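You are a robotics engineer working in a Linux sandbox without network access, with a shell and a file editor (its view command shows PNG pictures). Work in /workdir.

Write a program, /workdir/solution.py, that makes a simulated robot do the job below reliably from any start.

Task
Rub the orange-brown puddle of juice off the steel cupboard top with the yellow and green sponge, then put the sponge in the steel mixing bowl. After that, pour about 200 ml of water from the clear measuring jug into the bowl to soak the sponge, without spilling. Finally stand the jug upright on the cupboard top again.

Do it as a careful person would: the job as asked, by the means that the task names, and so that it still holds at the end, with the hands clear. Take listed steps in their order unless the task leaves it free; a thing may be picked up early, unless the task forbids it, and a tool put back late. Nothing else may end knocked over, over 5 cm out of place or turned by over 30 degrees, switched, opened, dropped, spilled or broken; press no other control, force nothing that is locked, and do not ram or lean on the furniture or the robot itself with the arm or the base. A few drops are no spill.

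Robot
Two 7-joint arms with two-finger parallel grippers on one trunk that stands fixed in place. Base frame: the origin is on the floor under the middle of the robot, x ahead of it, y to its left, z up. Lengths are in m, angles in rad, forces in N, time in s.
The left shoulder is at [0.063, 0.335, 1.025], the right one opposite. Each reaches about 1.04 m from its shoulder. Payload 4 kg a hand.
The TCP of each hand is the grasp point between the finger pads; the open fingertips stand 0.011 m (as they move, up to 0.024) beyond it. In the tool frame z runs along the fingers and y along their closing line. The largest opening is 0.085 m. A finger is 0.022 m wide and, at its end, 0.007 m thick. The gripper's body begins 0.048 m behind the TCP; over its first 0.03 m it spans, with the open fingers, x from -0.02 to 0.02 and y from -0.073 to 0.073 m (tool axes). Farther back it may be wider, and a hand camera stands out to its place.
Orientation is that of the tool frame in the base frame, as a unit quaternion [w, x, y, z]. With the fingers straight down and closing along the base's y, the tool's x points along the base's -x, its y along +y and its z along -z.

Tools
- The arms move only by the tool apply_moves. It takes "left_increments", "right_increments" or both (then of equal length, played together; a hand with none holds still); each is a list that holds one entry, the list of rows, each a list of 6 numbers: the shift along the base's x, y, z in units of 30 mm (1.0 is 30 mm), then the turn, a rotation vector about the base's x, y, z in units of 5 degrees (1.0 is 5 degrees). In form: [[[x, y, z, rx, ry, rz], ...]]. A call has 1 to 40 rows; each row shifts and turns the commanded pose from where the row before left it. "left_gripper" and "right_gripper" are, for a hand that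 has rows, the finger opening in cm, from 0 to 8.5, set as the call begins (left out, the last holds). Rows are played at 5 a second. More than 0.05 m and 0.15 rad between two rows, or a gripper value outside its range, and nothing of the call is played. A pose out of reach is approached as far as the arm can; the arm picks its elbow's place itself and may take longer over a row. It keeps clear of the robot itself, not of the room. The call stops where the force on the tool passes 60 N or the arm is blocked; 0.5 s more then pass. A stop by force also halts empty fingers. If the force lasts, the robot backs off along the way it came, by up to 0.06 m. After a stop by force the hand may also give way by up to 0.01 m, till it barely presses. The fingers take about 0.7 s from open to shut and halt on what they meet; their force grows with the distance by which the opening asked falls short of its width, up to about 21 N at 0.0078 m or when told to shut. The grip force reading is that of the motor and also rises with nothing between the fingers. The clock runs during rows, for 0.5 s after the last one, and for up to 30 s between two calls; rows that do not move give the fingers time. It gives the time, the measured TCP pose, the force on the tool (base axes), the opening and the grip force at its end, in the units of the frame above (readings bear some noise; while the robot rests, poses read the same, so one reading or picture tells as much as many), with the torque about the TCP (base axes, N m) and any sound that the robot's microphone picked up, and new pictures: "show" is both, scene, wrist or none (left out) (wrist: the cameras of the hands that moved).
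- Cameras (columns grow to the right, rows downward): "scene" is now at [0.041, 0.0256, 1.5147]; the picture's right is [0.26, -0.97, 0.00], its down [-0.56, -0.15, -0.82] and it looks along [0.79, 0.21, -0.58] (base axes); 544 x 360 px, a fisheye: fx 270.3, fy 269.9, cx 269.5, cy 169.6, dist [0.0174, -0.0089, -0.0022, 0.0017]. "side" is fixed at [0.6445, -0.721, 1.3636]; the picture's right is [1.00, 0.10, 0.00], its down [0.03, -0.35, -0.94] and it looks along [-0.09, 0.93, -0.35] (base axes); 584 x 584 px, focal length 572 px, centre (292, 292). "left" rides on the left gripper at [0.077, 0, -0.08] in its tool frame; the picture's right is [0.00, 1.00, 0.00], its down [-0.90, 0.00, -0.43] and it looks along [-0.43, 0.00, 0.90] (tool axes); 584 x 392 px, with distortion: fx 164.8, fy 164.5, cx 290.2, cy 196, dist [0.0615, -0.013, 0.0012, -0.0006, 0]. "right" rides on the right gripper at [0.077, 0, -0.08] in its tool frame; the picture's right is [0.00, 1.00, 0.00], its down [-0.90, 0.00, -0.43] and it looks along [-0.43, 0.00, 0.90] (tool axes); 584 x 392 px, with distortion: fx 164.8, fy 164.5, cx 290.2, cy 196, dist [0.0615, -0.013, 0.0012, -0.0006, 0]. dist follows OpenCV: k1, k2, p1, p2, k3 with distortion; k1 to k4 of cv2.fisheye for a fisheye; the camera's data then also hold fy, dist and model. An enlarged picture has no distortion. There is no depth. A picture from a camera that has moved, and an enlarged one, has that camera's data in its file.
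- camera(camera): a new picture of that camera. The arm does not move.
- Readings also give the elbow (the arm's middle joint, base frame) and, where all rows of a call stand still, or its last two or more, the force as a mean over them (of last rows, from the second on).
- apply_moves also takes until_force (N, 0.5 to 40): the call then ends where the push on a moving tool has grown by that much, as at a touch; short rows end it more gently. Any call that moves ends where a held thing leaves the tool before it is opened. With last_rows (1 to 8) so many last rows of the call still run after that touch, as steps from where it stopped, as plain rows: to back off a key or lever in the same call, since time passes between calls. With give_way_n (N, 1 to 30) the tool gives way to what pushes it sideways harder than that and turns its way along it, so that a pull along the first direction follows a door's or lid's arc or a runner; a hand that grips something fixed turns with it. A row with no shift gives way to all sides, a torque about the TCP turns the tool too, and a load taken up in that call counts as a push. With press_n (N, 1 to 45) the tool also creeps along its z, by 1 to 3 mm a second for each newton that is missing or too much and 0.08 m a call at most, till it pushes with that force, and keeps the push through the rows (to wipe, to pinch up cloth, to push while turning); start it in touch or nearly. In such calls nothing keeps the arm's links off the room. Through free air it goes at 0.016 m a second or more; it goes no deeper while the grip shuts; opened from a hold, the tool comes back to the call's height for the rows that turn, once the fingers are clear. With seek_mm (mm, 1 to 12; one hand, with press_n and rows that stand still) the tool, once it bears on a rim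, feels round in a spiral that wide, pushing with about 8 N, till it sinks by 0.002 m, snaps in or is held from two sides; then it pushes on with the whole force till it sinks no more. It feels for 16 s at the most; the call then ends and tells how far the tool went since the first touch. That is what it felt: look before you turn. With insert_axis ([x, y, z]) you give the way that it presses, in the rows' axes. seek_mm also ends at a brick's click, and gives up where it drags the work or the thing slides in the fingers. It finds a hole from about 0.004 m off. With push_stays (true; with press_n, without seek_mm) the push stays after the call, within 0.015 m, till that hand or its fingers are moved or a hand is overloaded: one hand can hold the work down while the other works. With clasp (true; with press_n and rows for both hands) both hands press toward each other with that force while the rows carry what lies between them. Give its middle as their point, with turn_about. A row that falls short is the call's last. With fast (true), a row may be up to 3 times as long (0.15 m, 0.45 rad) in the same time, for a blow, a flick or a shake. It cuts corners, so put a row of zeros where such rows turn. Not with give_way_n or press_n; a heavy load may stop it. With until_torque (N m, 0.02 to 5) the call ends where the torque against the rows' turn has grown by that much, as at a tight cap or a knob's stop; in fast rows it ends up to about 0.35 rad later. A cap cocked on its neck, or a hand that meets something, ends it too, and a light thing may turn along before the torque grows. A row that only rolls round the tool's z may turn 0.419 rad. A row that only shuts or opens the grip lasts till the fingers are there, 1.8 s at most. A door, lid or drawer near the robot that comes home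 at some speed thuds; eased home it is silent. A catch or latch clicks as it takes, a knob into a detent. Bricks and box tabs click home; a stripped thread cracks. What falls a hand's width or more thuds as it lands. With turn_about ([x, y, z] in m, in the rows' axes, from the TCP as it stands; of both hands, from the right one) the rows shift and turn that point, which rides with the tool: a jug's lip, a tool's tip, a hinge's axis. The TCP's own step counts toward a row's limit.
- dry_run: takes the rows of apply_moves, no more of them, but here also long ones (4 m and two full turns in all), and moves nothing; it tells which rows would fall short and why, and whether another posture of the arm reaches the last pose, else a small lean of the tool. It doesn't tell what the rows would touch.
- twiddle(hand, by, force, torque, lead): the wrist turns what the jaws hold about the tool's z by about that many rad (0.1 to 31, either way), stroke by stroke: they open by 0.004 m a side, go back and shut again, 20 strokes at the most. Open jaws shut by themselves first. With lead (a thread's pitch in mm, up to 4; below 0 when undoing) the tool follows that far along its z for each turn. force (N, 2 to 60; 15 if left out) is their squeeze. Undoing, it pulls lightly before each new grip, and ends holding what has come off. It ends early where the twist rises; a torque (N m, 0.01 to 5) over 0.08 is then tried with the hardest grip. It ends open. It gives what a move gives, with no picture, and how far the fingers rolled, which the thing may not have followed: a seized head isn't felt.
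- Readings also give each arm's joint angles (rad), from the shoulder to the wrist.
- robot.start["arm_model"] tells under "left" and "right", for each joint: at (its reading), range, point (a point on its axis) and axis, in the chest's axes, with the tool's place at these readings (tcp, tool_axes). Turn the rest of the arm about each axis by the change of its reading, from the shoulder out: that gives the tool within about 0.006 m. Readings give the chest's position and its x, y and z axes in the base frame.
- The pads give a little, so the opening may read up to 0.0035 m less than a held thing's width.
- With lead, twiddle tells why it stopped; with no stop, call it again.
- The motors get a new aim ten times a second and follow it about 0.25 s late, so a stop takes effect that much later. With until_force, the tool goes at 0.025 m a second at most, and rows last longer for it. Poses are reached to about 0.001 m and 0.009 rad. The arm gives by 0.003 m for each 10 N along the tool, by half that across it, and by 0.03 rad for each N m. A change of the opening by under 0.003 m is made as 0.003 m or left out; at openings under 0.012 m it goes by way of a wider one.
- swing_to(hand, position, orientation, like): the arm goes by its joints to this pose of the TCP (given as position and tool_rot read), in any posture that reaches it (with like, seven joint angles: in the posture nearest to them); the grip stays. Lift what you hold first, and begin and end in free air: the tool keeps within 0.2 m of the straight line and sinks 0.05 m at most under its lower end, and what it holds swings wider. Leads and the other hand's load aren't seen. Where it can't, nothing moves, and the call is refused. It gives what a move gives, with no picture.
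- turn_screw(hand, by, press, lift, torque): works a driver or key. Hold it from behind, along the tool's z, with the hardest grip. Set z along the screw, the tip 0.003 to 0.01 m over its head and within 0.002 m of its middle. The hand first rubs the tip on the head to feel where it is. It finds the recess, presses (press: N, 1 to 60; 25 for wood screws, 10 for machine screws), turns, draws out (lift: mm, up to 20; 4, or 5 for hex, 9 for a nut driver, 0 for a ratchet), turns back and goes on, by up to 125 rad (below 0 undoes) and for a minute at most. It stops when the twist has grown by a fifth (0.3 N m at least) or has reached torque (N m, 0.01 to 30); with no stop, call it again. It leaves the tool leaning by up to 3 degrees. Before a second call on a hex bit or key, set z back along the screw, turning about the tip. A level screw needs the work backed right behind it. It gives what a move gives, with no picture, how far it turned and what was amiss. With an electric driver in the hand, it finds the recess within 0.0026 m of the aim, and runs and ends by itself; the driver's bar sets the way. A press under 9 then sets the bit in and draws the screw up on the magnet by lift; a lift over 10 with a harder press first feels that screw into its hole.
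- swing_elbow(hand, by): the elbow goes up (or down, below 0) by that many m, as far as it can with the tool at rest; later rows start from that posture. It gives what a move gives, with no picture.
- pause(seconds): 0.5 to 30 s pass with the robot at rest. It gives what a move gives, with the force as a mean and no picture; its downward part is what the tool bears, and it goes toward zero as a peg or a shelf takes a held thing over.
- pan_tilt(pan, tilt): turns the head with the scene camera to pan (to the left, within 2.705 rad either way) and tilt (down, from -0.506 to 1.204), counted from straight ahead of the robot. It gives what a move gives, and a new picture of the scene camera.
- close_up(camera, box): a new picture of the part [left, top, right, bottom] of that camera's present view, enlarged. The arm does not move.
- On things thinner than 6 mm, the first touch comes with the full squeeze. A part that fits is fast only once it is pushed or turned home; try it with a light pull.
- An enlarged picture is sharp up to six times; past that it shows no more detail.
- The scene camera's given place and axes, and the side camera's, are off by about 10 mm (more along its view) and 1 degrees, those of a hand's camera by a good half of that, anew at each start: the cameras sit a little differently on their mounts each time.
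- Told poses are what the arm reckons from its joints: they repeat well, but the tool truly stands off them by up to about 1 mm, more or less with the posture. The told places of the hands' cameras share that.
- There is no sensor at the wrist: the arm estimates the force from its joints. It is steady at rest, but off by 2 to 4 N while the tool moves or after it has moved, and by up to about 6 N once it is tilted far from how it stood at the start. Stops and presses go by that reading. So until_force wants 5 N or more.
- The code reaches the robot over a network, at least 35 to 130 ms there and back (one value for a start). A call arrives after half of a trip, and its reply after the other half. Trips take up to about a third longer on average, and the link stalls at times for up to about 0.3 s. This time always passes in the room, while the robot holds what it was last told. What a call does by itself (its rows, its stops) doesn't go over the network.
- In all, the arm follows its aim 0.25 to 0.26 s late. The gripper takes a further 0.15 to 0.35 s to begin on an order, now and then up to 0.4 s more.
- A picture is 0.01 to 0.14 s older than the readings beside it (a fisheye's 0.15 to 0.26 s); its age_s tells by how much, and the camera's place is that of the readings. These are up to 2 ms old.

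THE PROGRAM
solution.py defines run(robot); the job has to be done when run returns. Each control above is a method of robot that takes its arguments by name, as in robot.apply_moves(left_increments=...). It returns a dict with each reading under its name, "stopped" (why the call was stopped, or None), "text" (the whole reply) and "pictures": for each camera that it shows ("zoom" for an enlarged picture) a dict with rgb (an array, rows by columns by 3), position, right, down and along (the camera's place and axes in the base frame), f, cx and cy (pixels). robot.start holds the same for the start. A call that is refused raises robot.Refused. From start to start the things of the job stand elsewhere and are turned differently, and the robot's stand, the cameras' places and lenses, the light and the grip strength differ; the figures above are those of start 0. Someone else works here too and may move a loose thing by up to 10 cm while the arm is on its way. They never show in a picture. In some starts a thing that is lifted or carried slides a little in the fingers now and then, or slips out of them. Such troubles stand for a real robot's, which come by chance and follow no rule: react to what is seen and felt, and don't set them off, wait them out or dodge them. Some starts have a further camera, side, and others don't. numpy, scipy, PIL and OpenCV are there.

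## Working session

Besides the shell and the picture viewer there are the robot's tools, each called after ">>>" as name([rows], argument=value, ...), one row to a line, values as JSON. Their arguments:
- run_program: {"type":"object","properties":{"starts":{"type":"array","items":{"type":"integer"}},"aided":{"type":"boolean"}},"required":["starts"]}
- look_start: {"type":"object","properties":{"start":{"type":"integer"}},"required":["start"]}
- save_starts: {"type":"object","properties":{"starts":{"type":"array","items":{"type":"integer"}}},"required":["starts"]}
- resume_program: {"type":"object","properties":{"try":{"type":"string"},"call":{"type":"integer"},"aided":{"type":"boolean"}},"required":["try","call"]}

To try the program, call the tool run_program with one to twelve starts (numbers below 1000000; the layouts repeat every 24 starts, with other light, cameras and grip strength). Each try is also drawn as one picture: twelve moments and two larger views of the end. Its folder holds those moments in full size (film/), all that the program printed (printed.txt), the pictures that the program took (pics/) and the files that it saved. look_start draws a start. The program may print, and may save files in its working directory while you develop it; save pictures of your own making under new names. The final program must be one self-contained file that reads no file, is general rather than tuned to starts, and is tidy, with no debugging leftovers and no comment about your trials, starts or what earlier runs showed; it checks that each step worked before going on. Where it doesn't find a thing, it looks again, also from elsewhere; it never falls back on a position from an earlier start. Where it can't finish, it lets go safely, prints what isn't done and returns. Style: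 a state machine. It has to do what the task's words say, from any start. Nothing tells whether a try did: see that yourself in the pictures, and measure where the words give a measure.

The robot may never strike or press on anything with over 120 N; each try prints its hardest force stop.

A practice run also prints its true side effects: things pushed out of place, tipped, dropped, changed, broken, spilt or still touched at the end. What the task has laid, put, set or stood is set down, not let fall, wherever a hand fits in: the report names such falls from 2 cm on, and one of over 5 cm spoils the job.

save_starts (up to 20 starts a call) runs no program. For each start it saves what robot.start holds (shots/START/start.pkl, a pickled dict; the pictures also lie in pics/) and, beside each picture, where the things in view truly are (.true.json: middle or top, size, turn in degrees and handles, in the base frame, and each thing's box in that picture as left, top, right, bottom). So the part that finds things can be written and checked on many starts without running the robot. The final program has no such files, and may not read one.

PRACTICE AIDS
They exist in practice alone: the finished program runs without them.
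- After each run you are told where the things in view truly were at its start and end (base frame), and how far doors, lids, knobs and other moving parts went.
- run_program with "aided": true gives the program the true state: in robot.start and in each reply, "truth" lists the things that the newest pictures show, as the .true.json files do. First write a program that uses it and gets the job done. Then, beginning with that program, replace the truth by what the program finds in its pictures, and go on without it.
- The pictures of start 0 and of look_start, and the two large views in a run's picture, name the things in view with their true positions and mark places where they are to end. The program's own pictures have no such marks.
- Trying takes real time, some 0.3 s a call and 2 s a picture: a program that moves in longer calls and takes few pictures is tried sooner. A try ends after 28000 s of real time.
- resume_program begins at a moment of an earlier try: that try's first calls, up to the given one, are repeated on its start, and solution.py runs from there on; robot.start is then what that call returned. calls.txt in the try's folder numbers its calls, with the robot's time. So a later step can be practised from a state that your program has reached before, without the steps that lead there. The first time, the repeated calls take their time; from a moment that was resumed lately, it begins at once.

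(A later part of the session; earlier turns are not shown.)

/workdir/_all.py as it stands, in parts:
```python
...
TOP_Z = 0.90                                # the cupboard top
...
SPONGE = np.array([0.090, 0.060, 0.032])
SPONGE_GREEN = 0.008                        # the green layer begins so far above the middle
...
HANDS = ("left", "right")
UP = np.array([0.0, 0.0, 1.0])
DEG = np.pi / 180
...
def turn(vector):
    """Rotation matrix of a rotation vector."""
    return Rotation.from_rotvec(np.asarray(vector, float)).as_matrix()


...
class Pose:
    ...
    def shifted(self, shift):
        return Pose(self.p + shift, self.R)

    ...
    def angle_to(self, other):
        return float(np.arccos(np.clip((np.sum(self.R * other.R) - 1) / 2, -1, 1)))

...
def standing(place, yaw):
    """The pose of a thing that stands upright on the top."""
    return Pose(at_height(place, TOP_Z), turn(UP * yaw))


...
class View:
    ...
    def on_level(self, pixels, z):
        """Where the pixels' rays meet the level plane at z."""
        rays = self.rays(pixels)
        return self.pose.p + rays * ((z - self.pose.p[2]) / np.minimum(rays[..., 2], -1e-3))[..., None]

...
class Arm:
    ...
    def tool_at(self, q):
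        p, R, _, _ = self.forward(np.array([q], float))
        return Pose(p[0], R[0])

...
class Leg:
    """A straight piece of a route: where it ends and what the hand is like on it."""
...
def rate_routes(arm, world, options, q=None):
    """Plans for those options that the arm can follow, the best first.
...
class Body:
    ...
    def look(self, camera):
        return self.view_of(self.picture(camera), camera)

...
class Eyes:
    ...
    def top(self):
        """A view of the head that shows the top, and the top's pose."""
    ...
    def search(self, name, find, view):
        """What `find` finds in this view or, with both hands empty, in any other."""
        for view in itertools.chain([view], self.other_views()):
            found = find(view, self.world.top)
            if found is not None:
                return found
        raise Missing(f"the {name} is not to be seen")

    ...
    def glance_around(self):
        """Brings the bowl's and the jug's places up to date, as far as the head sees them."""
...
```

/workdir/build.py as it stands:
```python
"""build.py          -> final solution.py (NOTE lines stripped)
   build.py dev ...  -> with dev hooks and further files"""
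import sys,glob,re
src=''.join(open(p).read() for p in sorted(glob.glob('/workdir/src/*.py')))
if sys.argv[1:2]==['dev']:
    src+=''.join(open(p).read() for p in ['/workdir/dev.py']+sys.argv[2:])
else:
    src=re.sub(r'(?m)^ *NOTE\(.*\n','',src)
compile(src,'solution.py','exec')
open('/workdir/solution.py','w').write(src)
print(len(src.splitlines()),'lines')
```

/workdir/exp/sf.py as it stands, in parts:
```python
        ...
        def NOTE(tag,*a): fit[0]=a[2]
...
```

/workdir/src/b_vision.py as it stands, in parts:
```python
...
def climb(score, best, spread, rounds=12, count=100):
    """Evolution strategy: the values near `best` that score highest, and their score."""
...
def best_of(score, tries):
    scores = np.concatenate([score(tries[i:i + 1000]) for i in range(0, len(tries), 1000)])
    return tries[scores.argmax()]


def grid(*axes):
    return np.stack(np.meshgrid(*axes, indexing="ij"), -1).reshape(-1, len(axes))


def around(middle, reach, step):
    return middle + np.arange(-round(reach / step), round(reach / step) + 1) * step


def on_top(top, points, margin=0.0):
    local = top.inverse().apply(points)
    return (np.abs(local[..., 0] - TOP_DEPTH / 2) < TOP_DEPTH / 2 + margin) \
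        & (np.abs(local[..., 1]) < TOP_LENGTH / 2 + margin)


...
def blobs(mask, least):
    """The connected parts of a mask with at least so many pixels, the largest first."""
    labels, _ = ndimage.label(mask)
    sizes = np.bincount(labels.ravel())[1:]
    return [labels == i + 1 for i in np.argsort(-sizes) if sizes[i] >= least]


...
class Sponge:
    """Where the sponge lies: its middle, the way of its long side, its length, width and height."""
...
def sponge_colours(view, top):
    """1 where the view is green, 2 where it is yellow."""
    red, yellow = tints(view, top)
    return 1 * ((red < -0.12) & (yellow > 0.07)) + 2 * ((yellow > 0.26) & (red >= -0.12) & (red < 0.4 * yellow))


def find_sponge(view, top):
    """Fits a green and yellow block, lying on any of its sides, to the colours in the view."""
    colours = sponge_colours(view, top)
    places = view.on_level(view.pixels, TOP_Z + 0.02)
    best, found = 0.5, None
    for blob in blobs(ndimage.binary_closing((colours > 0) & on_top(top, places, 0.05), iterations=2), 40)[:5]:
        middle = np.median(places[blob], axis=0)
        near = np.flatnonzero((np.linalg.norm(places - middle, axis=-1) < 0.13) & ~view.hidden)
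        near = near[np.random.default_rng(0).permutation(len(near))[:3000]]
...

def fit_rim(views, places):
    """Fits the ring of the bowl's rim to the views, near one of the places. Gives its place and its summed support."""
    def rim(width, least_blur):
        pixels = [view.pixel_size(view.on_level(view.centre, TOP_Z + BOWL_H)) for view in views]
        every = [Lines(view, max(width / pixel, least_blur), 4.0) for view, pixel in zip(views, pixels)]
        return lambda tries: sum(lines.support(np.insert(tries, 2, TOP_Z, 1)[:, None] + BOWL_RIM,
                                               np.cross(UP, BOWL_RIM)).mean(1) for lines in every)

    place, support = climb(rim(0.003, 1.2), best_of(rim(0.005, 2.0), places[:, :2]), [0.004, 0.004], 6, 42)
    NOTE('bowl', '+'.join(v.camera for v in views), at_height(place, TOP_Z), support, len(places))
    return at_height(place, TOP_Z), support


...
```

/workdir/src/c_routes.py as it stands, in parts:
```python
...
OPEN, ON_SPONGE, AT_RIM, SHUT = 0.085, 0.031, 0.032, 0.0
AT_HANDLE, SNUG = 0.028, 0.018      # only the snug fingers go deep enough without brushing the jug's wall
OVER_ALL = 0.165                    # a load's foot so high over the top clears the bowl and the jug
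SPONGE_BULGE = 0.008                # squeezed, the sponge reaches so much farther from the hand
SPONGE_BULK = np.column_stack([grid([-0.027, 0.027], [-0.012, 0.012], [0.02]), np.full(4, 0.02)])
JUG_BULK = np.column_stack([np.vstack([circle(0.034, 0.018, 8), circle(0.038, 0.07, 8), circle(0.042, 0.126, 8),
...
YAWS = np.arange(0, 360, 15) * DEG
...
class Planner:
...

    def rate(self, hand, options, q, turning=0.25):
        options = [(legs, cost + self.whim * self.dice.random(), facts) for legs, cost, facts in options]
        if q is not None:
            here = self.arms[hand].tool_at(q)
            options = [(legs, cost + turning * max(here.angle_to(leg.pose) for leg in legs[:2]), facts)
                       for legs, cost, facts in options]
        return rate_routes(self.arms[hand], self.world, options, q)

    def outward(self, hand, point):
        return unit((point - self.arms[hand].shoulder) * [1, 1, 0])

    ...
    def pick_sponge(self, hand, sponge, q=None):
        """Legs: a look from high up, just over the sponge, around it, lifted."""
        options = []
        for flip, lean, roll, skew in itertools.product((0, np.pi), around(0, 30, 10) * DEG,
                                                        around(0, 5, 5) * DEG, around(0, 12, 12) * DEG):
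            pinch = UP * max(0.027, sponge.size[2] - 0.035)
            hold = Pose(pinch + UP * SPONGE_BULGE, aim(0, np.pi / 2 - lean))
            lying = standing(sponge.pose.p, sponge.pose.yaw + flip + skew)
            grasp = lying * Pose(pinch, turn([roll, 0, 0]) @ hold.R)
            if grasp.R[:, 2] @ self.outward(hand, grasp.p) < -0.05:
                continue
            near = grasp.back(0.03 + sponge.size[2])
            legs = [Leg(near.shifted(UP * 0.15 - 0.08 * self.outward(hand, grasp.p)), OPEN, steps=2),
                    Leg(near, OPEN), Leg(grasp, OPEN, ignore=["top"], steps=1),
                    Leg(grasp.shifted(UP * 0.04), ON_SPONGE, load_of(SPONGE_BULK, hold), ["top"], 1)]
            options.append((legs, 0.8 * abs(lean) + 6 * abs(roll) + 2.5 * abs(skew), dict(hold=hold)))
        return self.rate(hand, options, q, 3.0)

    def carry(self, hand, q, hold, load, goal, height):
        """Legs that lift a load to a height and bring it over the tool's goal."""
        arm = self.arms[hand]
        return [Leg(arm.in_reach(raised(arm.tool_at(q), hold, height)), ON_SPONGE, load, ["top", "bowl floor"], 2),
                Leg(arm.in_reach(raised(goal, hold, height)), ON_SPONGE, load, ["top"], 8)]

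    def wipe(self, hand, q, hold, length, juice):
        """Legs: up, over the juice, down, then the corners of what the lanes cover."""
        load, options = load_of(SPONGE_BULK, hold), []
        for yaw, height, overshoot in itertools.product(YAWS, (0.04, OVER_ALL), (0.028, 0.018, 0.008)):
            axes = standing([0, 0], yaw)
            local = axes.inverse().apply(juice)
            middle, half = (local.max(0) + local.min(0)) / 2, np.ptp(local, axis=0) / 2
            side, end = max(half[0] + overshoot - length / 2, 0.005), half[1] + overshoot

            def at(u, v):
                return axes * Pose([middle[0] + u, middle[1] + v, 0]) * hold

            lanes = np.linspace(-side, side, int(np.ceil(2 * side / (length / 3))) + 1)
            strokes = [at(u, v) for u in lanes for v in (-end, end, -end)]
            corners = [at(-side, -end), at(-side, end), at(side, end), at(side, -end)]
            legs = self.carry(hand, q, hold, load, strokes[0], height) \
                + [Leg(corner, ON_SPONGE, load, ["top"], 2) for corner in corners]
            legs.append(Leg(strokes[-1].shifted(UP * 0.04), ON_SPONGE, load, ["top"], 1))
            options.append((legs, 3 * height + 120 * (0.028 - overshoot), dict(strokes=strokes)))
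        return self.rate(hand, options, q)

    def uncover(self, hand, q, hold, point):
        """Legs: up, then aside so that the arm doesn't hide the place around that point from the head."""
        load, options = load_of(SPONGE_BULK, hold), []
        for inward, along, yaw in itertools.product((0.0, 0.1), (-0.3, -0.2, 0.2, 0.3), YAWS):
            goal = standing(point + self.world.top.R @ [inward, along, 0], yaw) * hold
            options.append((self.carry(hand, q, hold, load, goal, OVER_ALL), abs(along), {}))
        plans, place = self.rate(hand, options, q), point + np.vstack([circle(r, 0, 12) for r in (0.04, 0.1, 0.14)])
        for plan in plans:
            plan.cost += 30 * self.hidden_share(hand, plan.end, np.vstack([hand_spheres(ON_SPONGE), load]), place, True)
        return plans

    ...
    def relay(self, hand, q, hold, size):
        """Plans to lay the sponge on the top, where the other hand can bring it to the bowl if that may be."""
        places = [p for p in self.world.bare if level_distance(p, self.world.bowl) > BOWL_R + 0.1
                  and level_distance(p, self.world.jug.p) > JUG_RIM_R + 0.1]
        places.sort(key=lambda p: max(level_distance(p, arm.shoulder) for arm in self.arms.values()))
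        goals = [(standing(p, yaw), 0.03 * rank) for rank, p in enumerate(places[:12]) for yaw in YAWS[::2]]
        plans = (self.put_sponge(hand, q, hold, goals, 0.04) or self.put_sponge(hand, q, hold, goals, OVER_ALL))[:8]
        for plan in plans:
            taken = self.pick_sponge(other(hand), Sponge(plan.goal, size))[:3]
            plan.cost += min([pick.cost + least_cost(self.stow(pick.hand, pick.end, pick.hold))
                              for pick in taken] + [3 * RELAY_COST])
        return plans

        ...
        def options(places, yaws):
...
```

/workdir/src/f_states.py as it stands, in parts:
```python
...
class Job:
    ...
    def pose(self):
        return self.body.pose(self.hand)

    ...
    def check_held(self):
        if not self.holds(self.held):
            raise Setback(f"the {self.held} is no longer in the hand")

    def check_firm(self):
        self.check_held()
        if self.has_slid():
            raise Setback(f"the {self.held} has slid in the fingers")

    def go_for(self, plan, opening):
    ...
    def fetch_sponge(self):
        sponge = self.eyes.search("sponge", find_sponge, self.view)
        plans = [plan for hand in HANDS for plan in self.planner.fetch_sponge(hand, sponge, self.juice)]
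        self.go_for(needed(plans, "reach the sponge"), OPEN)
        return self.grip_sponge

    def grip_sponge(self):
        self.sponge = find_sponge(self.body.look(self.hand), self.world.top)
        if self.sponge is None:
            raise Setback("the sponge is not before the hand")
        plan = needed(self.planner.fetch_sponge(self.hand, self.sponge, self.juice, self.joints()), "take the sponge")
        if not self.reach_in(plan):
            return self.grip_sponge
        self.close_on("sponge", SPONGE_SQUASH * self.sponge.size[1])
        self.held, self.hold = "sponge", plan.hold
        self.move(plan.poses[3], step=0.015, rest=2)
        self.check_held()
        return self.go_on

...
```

View /workdir/v/sp1.png

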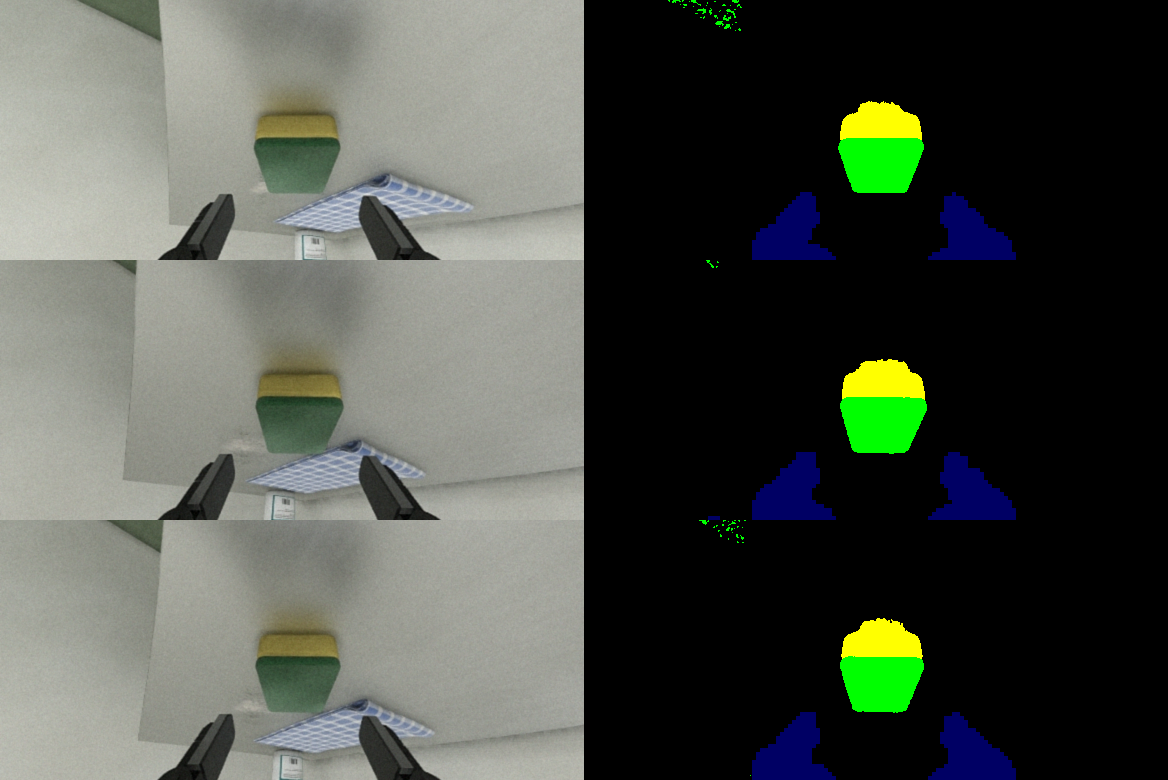

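```bash
cd /workdir; cp -r src src_049; python - <<'E'
p='src/b_vision.py'; s=open(p).read()
old=s[s.index('def find_sponge(view, top):'):s.index('def fit_rim(')]
new='''def find_sponge(view, top, thought=None):
    """Fits a green and yellow block, lying on any of its sides, to the colours in the view (near a place, if given)."""
    colours = sponge_colours(view, top)
    places = view.on_level(view.pixels, TOP_Z + 0.02)
    likely = (colours > 0) & on_top(top, places, 0.05)
    if thought is not None:
        likely &= np.linalg.norm(places - thought, axis=-1) < 0.16
    best, found = 0.5, None
    for blob in blobs(ndimage.binary_closing(likely, iterations=2), 40)[:5]:
        middle = np.median(places[blob], axis=0)
        near = np.flatnonzero((np.linalg.norm(places - middle, axis=-1) < 0.13) & ~view.hidden)
        near = near[np.random.default_rng(0).permutation(len(near))[:3000]]
        rays, seen = view.rays(view.pixels.reshape(-1, 2)[near]), colours.ravel()[near]
        unexplained = np.array([0, 1, 0.6])[seen]       # yellow may also be the sponge's mirror image in the steel
        for lying in ([0, 0, 0], [np.pi, 0, 0], [np.pi / 2, 0, 0], [0, np.pi / 2, 0]):
            size = np.abs(turn(lying)) @ SPONGE

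            def agreement(tries):
                axes = turn(tries[:, 2:] * UP) @ turn(lying)
                eye = (view.pose.p - np.insert(tries[:, :2], 2, TOP_Z + size[2] / 2, 1))[:, None] @ axes
                ways = (rays @ axes).astype(np.float32) + 1e-9
                to_middle, across = -eye.astype(np.float32) / ways, SPONGE.astype(np.float32) / 2 / np.abs(ways)
                enter, leave = (to_middle - across).max(-1), (to_middle + across).min(-1)
                drawn = (enter < leave) * np.where(eye[..., 2] + enter * ways[..., 2] > SPONGE_GREEN, 1, 2)
                both = (drawn > 0) & (seen > 0)
                return (both.sum(1) + (both & (drawn == seen)).sum(1)) / 2 / np.where(drawn, 1, unexplained).sum(1)

            xs, ys = (around(value, 0.024, 0.012) for value in middle[:2])
            rough = best_of(agreement, grid(xs, ys, around(0, np.pi, 20 * DEG)))
            (x, y, yaw), fit = climb(agreement, rough, [0.006, 0.006, 10 * DEG], 8, 42)
            if fit > best:
                if size[1] > size[0]:
                    best, found = fit, Sponge(standing([x, y], yaw + np.pi / 2), size[[1, 0, 2]])
                else:
                    best, found = fit, Sponge(standing([x, y], yaw), size)
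            if best > 0.8:
                NOTE('sponge', view.camera, found, best)
                return found
    NOTE('sponge', view.camera, found, best)
    return found


'''
open(p,'w').write(s.replace(old,new))
p='src/f_states.py'; s=open(p).read()
s=s.replace('''        sponge = self.eyes.search("sponge", find_sponge, self.view)
        plans = [plan for hand in HANDS for plan in self.planner.fetch_sponge(hand, sponge, self.juice)]''','''        self.sponge = self.eyes.search("sponge", find_sponge, self.view)
        plans = [plan for hand in HANDS for plan in self.planner.fetch_sponge(hand, self.sponge, self.juice)]''')
s=s.replace('find_sponge(self.body.look(self.hand), self.world.top)\n','find_sponge(self.body.look(self.hand), self.world.top, self.sponge.pose.p)\n')
open(p,'w').write(s)
E
sed -i 's/Pool(4)/Pool(2)/' exp/sf.py; time python exp/sf.py 036 037 038 039 040 041 042 048 049
```

```text
('scene',) 62 err med 5.7 p90 9.1 fit med 0.95 p5 0.77 t 0.52
('left', 'right') 137 err med 1.7 p90 3.8 fit med 0.95 p5 0.88 t 0.48
   042_start67 22 right grip_sponge fit 0.83 err 2 -59 None
   042_start67 24 right grip_sponge fit 0.85 err 1 -59 None
   042_start67 49 right grip_sponge fit 0.85 err 1 -51 None
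   049_start201678 114 right grip_sponge fit 0.86 err 4 -67 None
   049_start67 22 right grip_sponge fit 0.83 err 0 -60 None
   049_start67 47 right grip_sponge fit 0.79 err 3 -50 None
   049_start67 51 right grip_sponge fit 0.84 err 1 -50 None
real	1m6.426s
user	1m51.112s
sys	0m3.505s
```

```bash
cd /workdir; python - <<'E'
p='src/c_routes.py'; s=open(p).read()
old='''        for inward, along, yaw in itertools.product((0.0, 0.1), (-0.3, -0.2, 0.2, 0.3), YAWS):
            goal = standing(point + self.world.top.R @ [inward, along, 0], yaw) * hold
            options.append((self.carry(hand, q, hold, load, goal, OVER_ALL), abs(along), {}))
'''
new='''        for inward, along, yaw, height in itertools.product((0.0, 0.1), (-0.3, -0.2, 0.2, 0.3), YAWS, (LOW, OVER_ALL)):
            goal = standing(point + self.world.top.R @ [inward, along, 0], yaw) * hold
            options.append((self.carry(hand, q, hold, load, goal, height), abs(along) - inward + 6 * height, {}))
'''
assert old in s
s=s.replace(old,new)
s=s.replace('''OVER_ALL = 0.165                    # a load's foot so high over the top clears the bowl and the jug
''','''OVER_ALL = 0.165                    # a load's foot so high over the top clears the bowl and the jug
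LOW = 0.04                          # where the way is free, the sponge is carried no higher
''')
s=s.replace("Leg(grasp.shifted(UP * 0.04), ON_SPONGE","Leg(grasp.shifted(UP * LOW), ON_SPONGE")
s=s.replace("itertools.product(YAWS, (0.04, OVER_ALL)","itertools.product(YAWS, (LOW, OVER_ALL)")
s=s.replace("strokes[-1].shifted(UP * 0.04)","strokes[-1].shifted(UP * LOW)")
s=s.replace("goals, 0.04) or","goals, LOW) or")
open(p,'w').write(s)
p='src/f_states.py'; s=open(p).read()
old='''        self.check_held()
        middle = self.puddle.mean(0)
'''
new='''        self.check_held()
        self.eyes.glance_around()
        middle = self.puddle.mean(0)
'''
assert old in s
open(p,'w').write(s.replace(old,new))
E
grep -n "0\.04\b" src/c_routes.py; awk 'length>120' src/*.py; grep -E "^(==|bowl|CHAOS|jug|gauge|   truth: steel mix)" runs/049_start201678/log.txt | tail -40 | cut -c1-150
```

```text
9:LOW = 0.04                          # where the way is free, the sponge is carried no higher
145:        plans, place = self.rate(hand, options, q), point + np.vstack([circle(r, 0, 12) for r in (0.04, 0.1, 0.14)])
219:            for slide, pull in itertools.product((0.0, 0.04), (0.0, 0.035, 0.07)):
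244:            for place, yaw, slide in itertools.product(places, yaws, (0.0, 0.04)):
268:                    Leg(pinch.back(0.02).shifted(UP * 0.04), AT_RIM, ignore=["jug"]),
274:                out = [Leg(way[-1].back(0.02).shifted(UP * 0.04), AT_RIM, ignore=["jug"], steps=1),
== grip_jug  t=392 call=161
jug left [ 0.772 -0.141  0.896] yaw 82.6 tilt 0.6 fit 0.66 level 0.0801 (623 ml) wfit 0.83 | moved [ 0.4  0.1 -3.7] [0.5 0.3 0.7] | err handle [ 2.7 -
gauge 623 ml wfit 0.83
== carry_jug  t=410 call=169
bowl scene+left [0.63  0.368 0.9  ] fit 0.18 seen 9.00 err [-19.3  59.3]
bowl scene+left [0.655 0.311 0.9  ] fit 0.44 seen 2809.00 err [5.9 2.3]
== recover  t=416 call=172
== go_on  t=416 call=172
== stand_jug  t=416 call=172
== go_on  t=439 call=180
== survey  t=439 call=180
jug scene [ 0.717 -0.098  0.901] yaw 83.9 tilt 0.3 fit 0.61 level 0.0792 (614 ml) wfit 0.76 | err handle [ 4.1 -2.7  0.8] centre [ 2.6 -3.2  0.8] yaw 
bowl scene [0.655 0.309 0.9  ] fit 0.69 seen 25440.00 err [6.4 0.3]
== fetch_jug  t=460 call=188
== grip_jug  t=475 call=192
jug left [ 0.714 -0.095  0.897] yaw 83.0 tilt 0.2 fit 0.71 level 0.0788 (611 ml) wfit 0.74 | moved [-3.2  2.4 -2.9] [ 0.2 -0.  -1. ] | err handle [-0.
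gauge 611 ml wfit 0.74
== grip_jug  t=477 call=195
jug left [ 0.715 -0.095  0.897] yaw 82.6 tilt 0.4 fit 0.62 level 0.0793 (615 ml) wfit 0.69 | moved [ 1.   0.4 -2.9] [ 0.4  0.2 -0.4] | err handle [ 0.
gauge 615 ml wfit 0.69
== carry_jug  t=495 call=203
bowl scene+left [0.655 0.307 0.9  ] fit 0.70 seen 9.00 err [ 6.1 -2. ]
bowl scene+left [0.655 0.307 0.9  ] fit 0.70 seen 2809.00 err [ 6.1 -2. ]
== pour  t=501 call=206
== stand_jug  t=516 call=210
== grip_jug  t=534 call=216
jug left [ 0.718 -0.095  0.897] yaw 80.5 tilt 0.2 fit 0.62 level 0.0635 (478 ml) wfit 0.66 | moved [ 3.   0.1 -3.1] [ 0.2  0.  -2. ] | err handle [ 2.
gauge 478 ml wfit 0.66
== carry_jug  t=550 call=224
bowl scene+left [0.649 0.309 0.9  ] fit 0.67 seen 9.00 err [-0.1  0.2]
bowl scene+left [0.649 0.309 0.9  ] fit 0.67 seen 2809.00 err [-0.1  0.2]
== pour  t=556 call=227
== stand_jug  t=570 call=231
== grip_jug  t=587 call=237
jug left [ 0.668 -0.05   0.897] yaw 80.7 tilt 0.2 fit 0.58 level 0.0562 (416 ml) wfit 0.72 | moved [ 3.9  0.7 -3. ] [ 0.2 -0.2  0.2] | err handle [ 4.
gauge 416 ml wfit 0.72
== go_on  t=592 call=241
== survey  t=592 call=241
jug scene [ 0.67  -0.054  0.9  ] yaw 79.2 tilt 0.2 fit 0.65 level 0.0566 (419 ml) wfit 0.81 | err handle [ 3.6 -2.5  0. ] centre [ 3.7 -2.9  0.1] yaw 
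== finish  t=606 call=247
```

```bash
cd /workdir; awk '/== fetch_rim/{f=1} /== fetch_jug/{if(f&&n++>0)exit} f' runs/049_start64/log.txt | grep -vE "picture|truth" | cut -c1-150 | head -40
```

```text
== fetch_rim  t=252 call=101
   #102 260.1 swing r n=None  p=[ 0.165 -0.633  1.234] w=0.0281 g=0.1 F=[-2. -1. -2.] q=[-1.37  0.06 -0.14  1.19  0.01  1.89  0.31] 
   #103 263.2 swing r n=None  p=[ 0.343 -0.479  1.235] w=0.0281 g=0.0 F=[ 0. -2. -2.] q=[-0.52  0.05 -0.03  1.2   0.    1.89 -0.49] 
   #104 266.7 swing r n=None  p=[ 0.647 -0.732  1.163] w=0.0281 g=0.1 F=[-0.  0. -1.] q=[-0.47  0.52  0.05  1.01  0.27  0.97 -0.47] 
   #105 269.1 apply r n=7 {'right_gripper': 3.2} p=[ 0.647 -0.732  1.163] w=0.0320 g=0.1 F=[-0.  0. -1.] q=[-0.47  0.52  0.05  1.01  0.27  0.97 -0.47]
== turn_jug  t=269 call=105
jug right [ 0.637 -0.811  0.899] yaw -42.0 tilt 0.5 fit 0.58 level 0.0684 (521 ml) wfit 0.72 | moved [-0.7  2.7 -0.9] [-0.4 -0.3 -0.9] | err handle [ 
   #108 271.9 apply r n=5  p=[ 0.555 -0.802  1.164] w=0.0320 g=0.0 F=[ 1. -0. -0.] q=[-0.7   0.42  0.01  1.17  0.16  0.87 -0.26] 
== turn_jug  t=272 call=108
jug right [ 0.638 -0.808  0.9  ] yaw -40.7 tilt 0.3 fit 0.68 level 0.0747 (575 ml) wfit 0.76 | moved [ 1.1  3.1 -0.1] [ 0.3 -0.2  1.3] | err handle [ 
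   #111 274.8 apply r n=5  p=[ 0.647 -0.726  1.163] w=0.0320 g=0.0 F=[ 1. -2. -0.] q=[-0.47  0.51  0.03  1.03  0.3   0.96 -0.49] 
== turn_jug  t=275 call=111
jug right [ 0.637 -0.808  0.899] yaw -41.8 tilt 0.1 fit 0.55 level 0.0738 (567 ml) wfit 0.73 | moved [-0.7  0.4 -0.6] [ 0.  -0.1 -1.1] | err handle [ 
   #114 277.6 apply r n=5  p=[ 0.555 -0.799  1.164] w=0.0320 g=0.1 F=[ 0. -0. -1.] q=[-0.71  0.42 -0.01  1.18  0.17  0.86 -0.26] 
== turn_jug  t=278 call=114
jug right [ 0.638 -0.808  0.899] yaw -39.6 tilt 0.4 fit 0.69 level 0.0746 (574 ml) wfit 0.76 | moved [ 0.3 -0.5 -0.6] [ 0.3 -0.3  2.2] | err handle [-
   #117 280.5 apply r n=5  p=[ 0.645 -0.726  1.163] w=0.0320 g=0.1 F=[-0. -2. -1.] q=[-0.48  0.51  0.03  1.04  0.27  0.95 -0.45] 
== turn_jug  t=280 call=117
jug right [ 0.638 -0.808  0.899] yaw -41.6 tilt 0.1 fit 0.55 level 0.0733 (563 ml) wfit 0.73 | moved [-0.2  0.4 -0.7] [ 0.  -0.1 -1.9] | err handle [ 
   #120 283.3 apply r n=4  p=[ 0.675 -0.761  1.089] w=0.0320 g=0.1 F=[ 0. -1. -0.] q=[-0.48  0.64  0.06  1.05  0.28  0.81 -0.5 ] 
   #121 286.3 apply r n=12 {'until_force': 12} p=[ 0.683 -0.771  1.034] w=0.0320 g=0.0 F=[ 1. -0.  1.] q=[-0.49  0.7   0.06  1.12  0.32  0.7  -0.56] 
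   #122 288.9 apply r n=7 {'right_gripper': 0.0} p=[ 0.684 -0.771  1.034] w=0.0076 g=40.8 F=[ 0. -1. -0.] q=[-0.48  0.7   0.06  1.1   0.33  0.71 -0.56
   #123 296.5 apply r n=35  p=[ 0.61  -0.718  1.037] w=0.0072 g=40.3 F=[ 1. -1.  3.] q=[-0.15  0.66  0.4   1.22  0.41  0.95 -1.17] 
   #124 299.5 apply r n=7 {'right_gripper': 3.2} p=[ 0.611 -0.718  1.037] w=0.0324 g=0.1 F=[ 1. -1. -2.] q=[-0.15  0.65  0.39  1.22  0.41  0.94 -1.17]
   #125 301.7 apply r n=8  p=[ 0.602 -0.663  1.16 ] w=0.0324 g=0.0 F=[ 0. -2. -1.] q=[-0.06  0.54  0.4   1.03  0.41  1.25 -1.11] 
== go_on  t=302 call=125
== survey  t=302 call=125
   #126 304.3 swing r n=None  p=[ 0.369 -0.411  1.234] w=0.0324 g=0.1 F=[ 2. -1. -1.] q=[-0.22  0.04  0.04  1.21  0.    1.89 -1.11] 
   #127 307.2 swing r n=None  p=[ 0.198 -0.617  1.234] w=0.0324 g=0.0 F=[ 2. -0.  1.] q=[-0.92  0.04  0.22  1.21 -0.01  1.88 -1.1 ] 
   #128 310.5 swing r n=None  p=[-0.071 -0.622  1.235] w=0.0324 g=0.1 F=[ 1. -1. -1.] q=[-1.82  0.04  0.2   1.21 -0.01  1.89 -1.09] 
top [ 0.334 -0.382  0.9  ] -45.5 err [11.   7.2]
jug scene [ 0.557 -0.733  0.904] yaw -68.2 tilt 0.6 fit 0.63 level 0.0746 (574 ml) wfit 0.71 | err handle [-1.3 -3.6  3.5] centre [-1.5 -2.9  4.2] yaw
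bowl scene [ 0.716 -0.215  0.9  ] fit 0.70 seen 25440.00 err [ 7.3 -2. ]
== fetch_jug  t=312 call=130
   #131 322.6 swing r n=None  p=[ 0.417 -0.683  1.151] w=0.0324 g=0.0 F=[-1. -1. -1.] q=[-1.36  0.4  -0.03  1.51 -1.03  1.5   1.97] 
   #132 325.0 apply r n=7 {'right_gripper': 2.8} p=[ 0.417 -0.683  1.151] w=0.0284 g=0.1 F=[-1. -1. -1.] q=[-1.36  0.4  -0.03  1.51 -1.03  1.5   1.97]
== grip_jug  t=325 call=132
jug right [ 0.556 -0.728  0.899] yaw -69.0 tilt 0.2 fit 0.57 level 0.0738 (567 ml) wfit 0.79 | moved [-1.7  4.5 -1.2] [ 0.1  0.1 -0.7] | err handle [-
gauge 567 ml wfit 0.79
   #135 327.4 apply r n=5  p=[ 0.457 -0.662  1.04 ] w=0.0284 g=0.1 F=[ 1. -1. -0.] q=[-1.29  0.51 -0.07  1.75 -1.12  1.24  2.22] 
```

```bash
cd /workdir; python - <<'E'
p='src/c_routes.py'; s=open(p).read()
old=s[s.index('    def rate(self, hand, options, q, turning=0.25):'):s.index('    def outward(')]
new='''    def rate(self, hand, options, q, inertia=0.25):
        """Plans for the options; `inertia` favours those that begin as the tool stands in the posture q."""
        here = None if q is None else self.arms[hand].tool_at(q)

        def change(legs):
            if here is None:
                return 0.0
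            return max(here.angle_to(leg.pose) for leg in legs[:2]) \\
                + 2 * min(np.linalg.norm(leg.pose.p - here.p) for leg in legs[:2])

        options = [(legs, cost + self.whim * self.dice.random() + inertia * change(legs), facts)
                   for legs, cost, facts in options]
        return rate_routes(self.arms[hand], self.world, options, q)

'''
open(p,'w').write(s.replace(old,new))
E
grep -n "self.rate(" src/c_routes.py | cut -c1-140; grep -n "RELAY_COST\|AWKWARD" src/*.py | cut -c1-150; python build.py dev exp/chaos.py
```

```text
86:        return self.rate(hand, options, q)
97:            plans += self.rate(hand, options, None)
116:        return self.rate(hand, options, q, 3.0)
143:        return self.rate(hand, options, q)
151:        plans, place = self.rate(hand, options, q), point + np.vstack([circle(r, 0, 12) for r in (0.04, 0.1, 0.14)])
165:        return self.rate(hand, options, q)
232:            for lift in self.rate(hand, lifts, q)[:1]:
236:        return self.rate(hand, options, q, 3.0)
242:        plans = self.rate(hand, options, q, 0.3)
262:        return self.rate(hand, options([home.p], [0]), q, 0.0) \
263:            or self.rate(hand, options([home.p] + bare[:200:5], around(0, 80, 20) * DEG), q, 0.0)
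276:            if not self.rate(hand, [(legs, 0, {})], q):
284:        return self.rate(hand, options, q, 3.0)
src/c_routes.py:15:AWKWARD, RELAY_COST = 3.0, 4.0      # costs over which it pays to turn the jug first, or to change hands
src/c_routes.py:184:                              for pick in taken] + [3 * RELAY_COST])
src/c_routes.py:194:                plan.cost += min(wiping.cost, 2 * RELAY_COST) if wiping else 2 * RELAY_COST
src/c_routes.py:196:            plan.cost += min(least_cost(self.stow(hand, end, plan.hold)), RELAY_COST)
src/f_states.py:242:        if plan is None or (plan.cost > RELAY_COST and not self.visits[self.lay_sponge]):
src/f_states.py:275:        if plan is None or (plan.cost > AWKWARD and not self.visits[self.fetch_rim]):
1997 lines
```

>>> run_program(starts=[68,201678,67,57,64,50,51,53,55,56,59,62], aided=true)

```text
start 68: the program ran to its end; ended at 460 s after 188 calls; force stops 0; side effects: none; picture: runs/050_start68/film.png
truly, at the start (base frame, m): sponge middle [0.655, 0.041, 0.916]; measuring jug middle [0.86, 0.035, 0.972], turned 165.0 degrees; steel mixing bowl middle [0.68, 0.298, 0.962], turned -95.0 degrees; steel cupboard top top [0.742, 0.0, 0.9], turned -90.0 degrees
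truly, at the end (base frame, m): sponge middle [0.679, 0.301, 0.92]; measuring jug middle [0.8, -0.003, 0.972], turned 162.0 degrees; steel mixing bowl middle [0.68, 0.298, 0.962], turned -95.0 degrees; steel cupboard top top [0.742, 0.0, 0.9], turned -90.0 degrees
check_top: the sponge is no longer in the hand
turn_jug: the jug is not before the hand
Poured about 195 ml.

start 201678: the program ran to its end; ended at 353 s after 147 calls; force stops 0; side effects: none; picture: runs/050_start201678/film.png
truly, at the start (base frame, m): sponge middle [0.486, -0.219, 0.916]; bowl top [0.649, 0.309, 0.904], turned 18.0 degrees; measuring jug middle [0.769, -0.154, 0.972], turned -98.0 degrees; steel mixing bowl middle [0.649, 0.309, 0.962], turned 18.0 degrees; steel cupboard top top [0.742, -0.05, 0.9], turned -90.0 degrees
truly, at the end (base frame, m): sponge middle [0.649, 0.31, 0.92]; measuring jug middle [0.692, -0.147, 0.972], turned -98.0 degrees; steel mixing bowl middle [0.649, 0.309, 0.962], turned 18.0 degrees; steel cupboard top top [0.742, -0.05, 0.9], turned -90.0 degrees
truly, parts that move: right steel cupboard sliding door slides from 0 (shut) to 640 (open) mm: 0 at the start, 0 to 0 on the way, 0 at the end; left steel cupboard sliding door slides from 0 (shut) to 640 (open) mm: 0 at the start, 0 to 0 on the way, 0 at the end
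stow_sponge: the sponge is no longer in the hand
Poured about 205 ml.

start 67: the program ran to its end; ended at 499 s after 194 calls; force stops 0; side effects: none; picture: runs/050_start67/film.png
truly, at the start (base frame, m): sponge middle [0.613, -0.355, 0.916]; bowl top [0.632, 0.343, 0.904], turned -77.0 degrees; measuring jug middle [0.763, -0.049, 0.972], turned 5.0 degrees; steel mixing bowl middle [0.632, 0.343, 0.962], turned -77.0 degrees; steel cupboard top top [0.792, -0.05, 0.9], turned -90.0 degrees
truly, at the end (base frame, m): sponge middle [0.637, 0.342, 0.92]; measuring jug middle [0.742, -0.051, 0.972], turned 29.0 degrees; steel mixing bowl middle [0.632, 0.343, 0.962], turned -77.0 degrees; steel cupboard top top [0.792, -0.05, 0.9], turned -90.0 degrees
truly, parts that move: right steel cupboard sliding door slides from 0 (shut) to 640 (open) mm: 0 at the start, 0 to 0 on the way, 0 at the end; left steel cupboard sliding door slides from 0 (shut) to 640 (open) mm: 0 at the start, 0 to 0 on the way, 0 at the end
wipe: the sponge is no longer in the hand
fetch_jug: swing_to was refused (it found no way there; nothing moved)
Poured about 206 ml.

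start 57: the program ran to its end; ended at 386 s after 152 calls; force stops 0; side effects: none; picture: runs/050_start57/film.png
truly, at the start (base frame, m): sponge middle [0.823, 0.358, 0.916]; bowl top [0.243, 0.677, 0.904], turned 30.0 degrees; measuring jug middle [0.829, 0.598, 0.972], turned 99.0 degrees; steel mixing bowl middle [0.243, 0.677, 0.962], turned 30.0 degrees; steel cupboard top top [0.631, 0.489, 0.9], turned -45.0 degrees
truly, at the end (base frame, m): sponge middle [0.244, 0.68, 0.92]; measuring jug middle [0.83, 0.599, 0.972], turned 99.0 degrees; steel mixing bowl middle [0.243, 0.677, 0.962], turned 30.0 degrees; steel cupboard top top [0.631, 0.489, 0.9], turned -45.0 degrees; calculator middle [0.083, 0.875, 0.91], turned -45.0 degrees
truly, parts that move: left steel cupboard sliding door slides from 0 (shut) to 640 (open) mm: 0 at the start, 0 to 0 on the way, 0 at the end
check_top: the sponge is no longer in the hand
Poured about 200 ml.

start 64: the program ran to its end; ended at 473 s after 184 calls; force stops 0; side effects: none; picture: runs/050_start64/film.png
truly, at the start (base frame, m): sponge middle [0.465, -0.592, 0.916]; measuring jug middle [0.626, -0.8, 0.972], turned 139.0 degrees; steel mixing bowl middle [0.709, -0.213, 0.962], turned 167.0 degrees; steel cupboard top top [0.525, -0.595, 0.9], turned -135.0 degrees
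truly, at the end (base frame, m): sponge middle [0.712, -0.21, 0.92]; measuring jug middle [0.547, -0.727, 0.972], turned 174.0 degrees; steel mixing bowl middle [0.709, -0.213, 0.962], turned 167.0 degrees; steel cupboard top top [0.525, -0.595, 0.9], turned -135.0 degrees
truly, parts that move: left steel cupboard sliding door slides from 0 (shut) to 640 (open) mm: 0 at the start, 0 to 0 on the way, 0 at the end
check_top: the sponge is no longer in the hand
grip_jug: the jug is not before the hand
Poured about 208 ml.

start 50: the program ran to its end; ended at 376 s after 159 calls; force stops 0; side effects: none; picture: runs/050_start50/film.png
truly, at the start (base frame, m): sponge middle [0.531, -0.474, 0.916]; bowl top [0.669, 0.153, 0.904], turned 162.0 degrees; measuring jug middle [0.964, -0.145, 0.972], turned -81.0 degrees; steel mixing bowl middle [0.669, 0.153, 0.962], turned 162.0 degrees; steel cupboard top top [0.792, -0.1, 0.9], turned -90.0 degrees
truly, at the end (base frame, m): sponge middle [0.677, 0.157, 0.92]; bowl top [0.669, 0.153, 0.904], turned 162.0 degrees; measuring jug middle [0.897, -0.153, 0.972], turned -76.0 degrees; steel mixing bowl middle [0.669, 0.153, 0.962], turned 162.0 degrees; steel cupboard top top [0.792, -0.1, 0.9], turned -90.0 degrees
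truly, parts that move: right steel cupboard sliding door slides from 0 (shut) to 640 (open) mm: 0 at the start, 0 to 0 on the way, 0 at the end; spray bottle trigger turns from 0 (shut) to 20 (open) degrees: -0 at the start, -0 to -0 on the way, -0 at the end
wipe: the sponge is no longer in the hand
grip_jug: the jug is not before the hand
Poured about 189 ml.

start 51: the program ran to its end; ended at 451 s after 183 calls; force stops 0; side effects: none; picture: runs/050_start51/film.png
truly, at the start (base frame, m): sponge middle [0.554, -0.475, 0.916]; bowl top [0.559, 0.208, 0.904], turned -11.0 degrees; measuring jug middle [0.964, -0.159, 0.972], turned 27.0 degrees; steel mixing bowl middle [0.559, 0.208, 0.962], turned -11.0 degrees; steel cupboard top top [0.742, -0.1, 0.9], turned -90.0 degrees
truly, at the end (base frame, m): sponge middle [0.564, 0.213, 0.92]; bowl top [0.559, 0.208, 0.904], turned -11.0 degrees; measuring jug middle [0.797, -0.128, 0.972], turned -38.0 degrees; steel mixing bowl middle [0.559, 0.208, 0.962], turned -11.0 degrees; steel cupboard top top [0.742, -0.1, 0.9], turned -90.0 degrees
truly, parts that move: spray bottle trigger turns from 0 (shut) to 20 (open) degrees: -0 at the start, -0 to -0 on the way, -0 at the end; right steel cupboard sliding door slides from 0 (shut) to 640 (open) mm: 0 at the start, 0 to 0 on the way, 0 at the end; left steel cupboard sliding door slides from 0 (shut) to 640 (open) mm: 0 at the start, 0 to 0 on the way, 0 at the end
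turn_jug: the jug is not before the hand
carry_jug: no way to pour with this grip
Poured about 209 ml.

start 53: the program ran to its end; ended at 398 s after 157 calls; force stops 0; side effects: none; picture: runs/050_start53/film.png
truly, at the start (base frame, m): sponge middle [0.785, -0.239, 0.916]; bowl top [0.601, 0.27, 0.904], turned -7.0 degrees; measuring jug middle [0.85, 0.031, 0.972], turned 112.0 degrees; steel mixing bowl middle [0.601, 0.27, 0.962], turned -7.0 degrees; steel cupboard top top [0.742, -0.05, 0.9], turned -90.0 degrees
truly, at the end (base frame, m): sponge middle [0.612, 0.283, 0.925]; bowl top [0.601, 0.27, 0.904], turned -7.0 degrees; measuring jug middle [0.851, 0.027, 0.972], turned 110.0 degrees; steel mixing bowl middle [0.601, 0.27, 0.962], turned -7.0 degrees; steel cupboard top top [0.742, -0.05, 0.9], turned -90.0 degrees
truly, parts that move: right steel cupboard sliding door slides from 0 (shut) to 640 (open) mm: 0 at the start, 0 to 0 on the way, 0 at the end; left steel cupboard sliding door slides from 0 (shut) to 640 (open) mm: 0 at the start, 0 to 0 on the way, 0 at the end
stow_sponge: the sponge is no longer in the hand
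grip_jug: the jug is not before the hand
Poured about 199 ml.

start 55: the program ran to its end; ended at 345 s after 143 calls; force stops 0; side effects: none; picture: runs/050_start55/film.png
truly, at the start (base frame, m): sponge middle [0.61, -0.32, 0.916]; bowl top [0.582, 0.26, 0.904], turned 50.0 degrees; measuring jug middle [0.878, -0.207, 0.972], turned 155.0 degrees; steel mixing bowl middle [0.582, 0.26, 0.962], turned 50.0 degrees; steel cupboard top top [0.742, -0.05, 0.9], turned -90.0 degrees
truly, at the end (base frame, m): sponge middle [0.592, 0.274, 0.925]; bowl top [0.582, 0.26, 0.904], turned 50.0 degrees; measuring jug middle [0.844, -0.218, 0.972], turned 153.0 degrees; steel mixing bowl middle [0.582, 0.26, 0.962], turned 50.0 degrees; steel cupboard top top [0.742, -0.05, 0.9], turned -90.0 degrees
truly, parts that move: spray bottle trigger turns from 0 (shut) to 20 (open) degrees: -0 at the start, -0 to -0 on the way, -0 at the end; right steel cupboard sliding door slides from 0 (shut) to 640 (open) mm: 0 at the start, 0 to 0 on the way, 0 at the end; left steel cupboard sliding door slides from 0 (shut) to 640 (open) mm: 0 at the start, 0 to 0 on the way, 0 at the end
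lay_sponge: the sponge is no longer in the hand
Poured about 202 ml.

start 56: the program ran to its end; ended at 469 s after 183 calls; force stops 0; side effects: none; picture: runs/050_start56/film.png
truly, at the start (base frame, m): sponge middle [0.782, -0.199, 0.916]; bowl top [0.633, 0.38, 0.904], turned -60.0 degrees; measuring jug middle [0.842, -0.004, 0.972], turned 139.0 degrees; steel mixing bowl middle [0.633, 0.38, 0.962], turned -60.0 degrees; steel cupboard top top [0.792, 0.0, 0.9], turned -90.0 degrees; spray bottle trigger middle [0.861, -0.68, 1.125], turned to -0.0 degrees (shut 0.0, open 20.0)
truly, at the end (base frame, m): sponge middle [0.633, 0.382, 0.92]; bowl top [0.633, 0.38, 0.904], turned -60.0 degrees; measuring jug middle [0.747, -0.054, 0.972], turned 138.0 degrees; steel mixing bowl middle [0.633, 0.38, 0.962], turned -60.0 degrees; steel cupboard top top [0.792, 0.0, 0.9], turned -90.0 degrees
truly, parts that move: spray bottle trigger turns from 0 (shut) to 20 (open) degrees: -0 at the start, -0 to -0 on the way, -0 at the end; right steel cupboard sliding door slides from 0 (shut) to 640 (open) mm: 0 at the start, 0 to 0 on the way, 0 at the end; left steel cupboard sliding door slides from 0 (shut) to 640 (open) mm: 0 at the start, 0 to 0 on the way, 0 at the end
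grip_sponge: no way to take the sponge
lay_sponge: the sponge is no longer in the hand
grip_jug: the jug is not before the hand
Poured about 188 ml.

start 59: the program ran to its end; ended at 406 s after 173 calls; force stops 0; side effects: none; picture: runs/050_start59/film.png
truly, at the start (base frame, m): sponge middle [0.527, -0.414, 0.916]; bowl top [0.701, 0.283, 0.904], turned -101.0 degrees; measuring jug middle [0.866, -0.236, 0.972], turned -137.0 degrees; steel mixing bowl middle [0.701, 0.283, 0.962], turned -101.0 degrees; steel cupboard top top [0.742, -0.1, 0.9], turned -90.0 degrees
truly, at the end (base frame, m): sponge middle [0.701, 0.283, 0.92]; bowl top [0.701, 0.283, 0.904], turned -101.0 degrees; measuring jug middle [0.839, -0.241, 0.972], turned -132.0 degrees; steel mixing bowl middle [0.701, 0.283, 0.962], turned -101.0 degrees; steel cupboard top top [0.742, -0.1, 0.9], turned -90.0 degrees
truly, parts that move: right steel cupboard sliding door slides from 0 (shut) to 640 (open) mm: 0 at the start, 0 to 0 on the way, 0 at the end
wipe: the sponge is no longer in the hand
Poured about 212 ml.

start 62: the program ran to its end; ended at 369 s after 156 calls; force stops 0; side effects: none; picture: runs/050_start62/film.png
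truly, at the start (base frame, m): sponge middle [0.804, -0.231, 0.916]; bowl top [0.587, 0.351, 0.904], turned -74.0 degrees; measuring jug middle [0.961, -0.034, 0.972], turned -101.0 degrees; steel mixing bowl middle [0.587, 0.351, 0.962], turned -74.0 degrees; steel cupboard top top [0.742, 0.0, 0.9], turned -90.0 degrees
truly, at the end (base frame, m): sponge middle [0.598, 0.352, 0.922]; bowl top [0.587, 0.351, 0.904], turned -74.0 degrees; measuring jug middle [0.869, -0.056, 0.972], turned -95.0 degrees; steel mixing bowl middle [0.587, 0.351, 0.962], turned -74.0 degrees; steel cupboard top top [0.742, 0.0, 0.9], turned -90.0 degrees
truly, parts that move: left steel cupboard sliding door slides from 0 (shut) to 640 (open) mm: 0 at the start, 0 to 0 on the way, 0 at the end
check_top: the sponge is no longer in the hand
Poured about 208 ml.
```

```bash
cd /workdir; grep -E "^(==|sponge|CHAOS)" runs/050_start56/log.txt | head -24 | cut -c1-130; echo; grep -B6 -A6 "== recover" runs/050_start67/log.txt | grep -v picture | tail -13 | cut -c1-170; echo; grep -E "^(== (carry_jug|recover|stand_jug|pour)|CHAOS|gauge)" runs/050_start51/log.txt | cut -c1-100
```

```text
== begin  t=0 call=0
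== look_around  t=0 call=0
== measure_puddle  t=22 call=8
== survey  t=33 call=14
CHAOS ('jug', False) [-44.7  68.4   0. ] -3
== fetch_sponge  t=34 call=16
sponge scene fit 0.95 at [ 0.787 -0.198  0.9  ] yaw -25 size [0.09  0.06  0.032] err [5.1 0.6]
CHAOS ('sponge', False) [-83.9  46.    0. ] 5
== grip_sponge  t=56 call=20
sponge left fit 0.94 at [ 0.781 -0.198  0.9  ] yaw -29 size [0.09  0.06  0.032] err [-1.1  0.9]
== recover  t=56 call=21
== go_on  t=56 call=21
== survey  t=56 call=21
== fetch_sponge  t=70 call=27
sponge scene fit 0.96 at [ 0.786 -0.198  0.9  ] yaw -25 size [0.09  0.06  0.032] err [4.1 0.8]
== grip_sponge  t=84 call=30
sponge right fit 0.95 at [ 0.781 -0.197  0.9  ] yaw -26 size [0.09  0.06  0.032] err [-0.5  2. ]
== grip_sponge  t=86 call=32
sponge right fit 0.96 at [ 0.781 -0.198  0.9  ] yaw -27 size [0.09  0.06  0.032] err [-1.1  0.7]
== go_on  t=96 call=37
== wipe  t=96 call=37
== check_top  t=129 call=47
== go_on  t=136 call=53
CHAOS drop in stow_sponge

bowl scene [0.639 0.345 0.9  ] fit 0.70 seen 25440.00 err [6.8 2.3]
CHAOS ('bowl', True) [49.  67.1  0. ] -6
== fetch_jug  t=239 call=104
   #105 244.7 swing l n=None  p=[0.238 0.595 1.235] w=0.0853 g=0.1 F=[ 1. -0.  1.] q=[-1.07  0.05 -0.1   1.2   0.01  1.89 -0.39] 
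   #106 249.1 swing l n=None  p=[0.38  0.319 1.234] w=0.0853 g=0.1 F=[0. 1. 1.] q=[-0.09  0.05 -0.13  1.2   0.01  1.89 -1.65] 
   #107 252.9 swing l n=None  p=[0.746 0.456 1.329] w=0.0853 g=0.1 F=[1. 1. 0.] q=[-0.01  0.34 -0.02  1.05  0.61  0.84 -1.62] 
== recover  t=253 call=107
   #108 255.6 apply l n=7 {'left_gripper': 2.8} p=[0.746 0.456 1.329] w=0.0279 g=0.0 F=[1. 1. 0.] q=[-0.01  0.34 -0.02  1.05  0.61  0.84 -1.62] 
== go_on  t=256 call=108
== survey  t=256 call=108
   #109 259.4 swing l n=None  p=[0.38  0.326 1.235] w=0.0279 g=0.0 F=[1. 0. 0.] q=[-0.04  0.05 -0.05  1.2   0.    1.89 -1.62] 
   #110 262.7 swing l n=None  p=[0.235 0.598 1.235] w=0.0279 g=0.1 F=[2. 0. 2.] q=[-0.81  0.04  0.21  1.2  -0.02  1.89 -1.6 ] 
   #111 266.3 swing l n=None  p=[-0.071  0.622  1.235] w=0.0279 g=0.1 F=[ 1. -1. -0.] q=[-1.81  0.04  0.21  1.21 -0.01  1.89 -1.6 ] 

CHAOS ('jug', False) [-63.4 -45.1   0. ] -11
CHAOS ('bowl', False) [62.2 17.2  0. ] 11
CHAOS ('sponge', False) [80.2  9.2  0. ] -9
CHAOS ('jug', True) [-71.4  63.9   0. ] 3
CHAOS ('bowl', True) [ 63.3 -16.9   0. ] 15
== recover  t=155 call=66
gauge 509 ml wfit 0.71
gauge 511 ml wfit 0.71
CHAOS slide [-4.64  -0.352  0.   ]
== carry_jug  t=266 call=108
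== recover  t=266 call=108
== stand_jug  t=266 call=108
gauge 509 ml wfit 0.68
gauge 510 ml wfit 0.68
== carry_jug  t=338 call=138
== pour  t=344 call=141
== stand_jug  t=359 call=145
gauge 367 ml wfit 0.66
== carry_jug  t=392 call=159
== pour  t=397 call=162
== stand_jug  t=412 call=166
gauge 301 ml wfit 0.72
```

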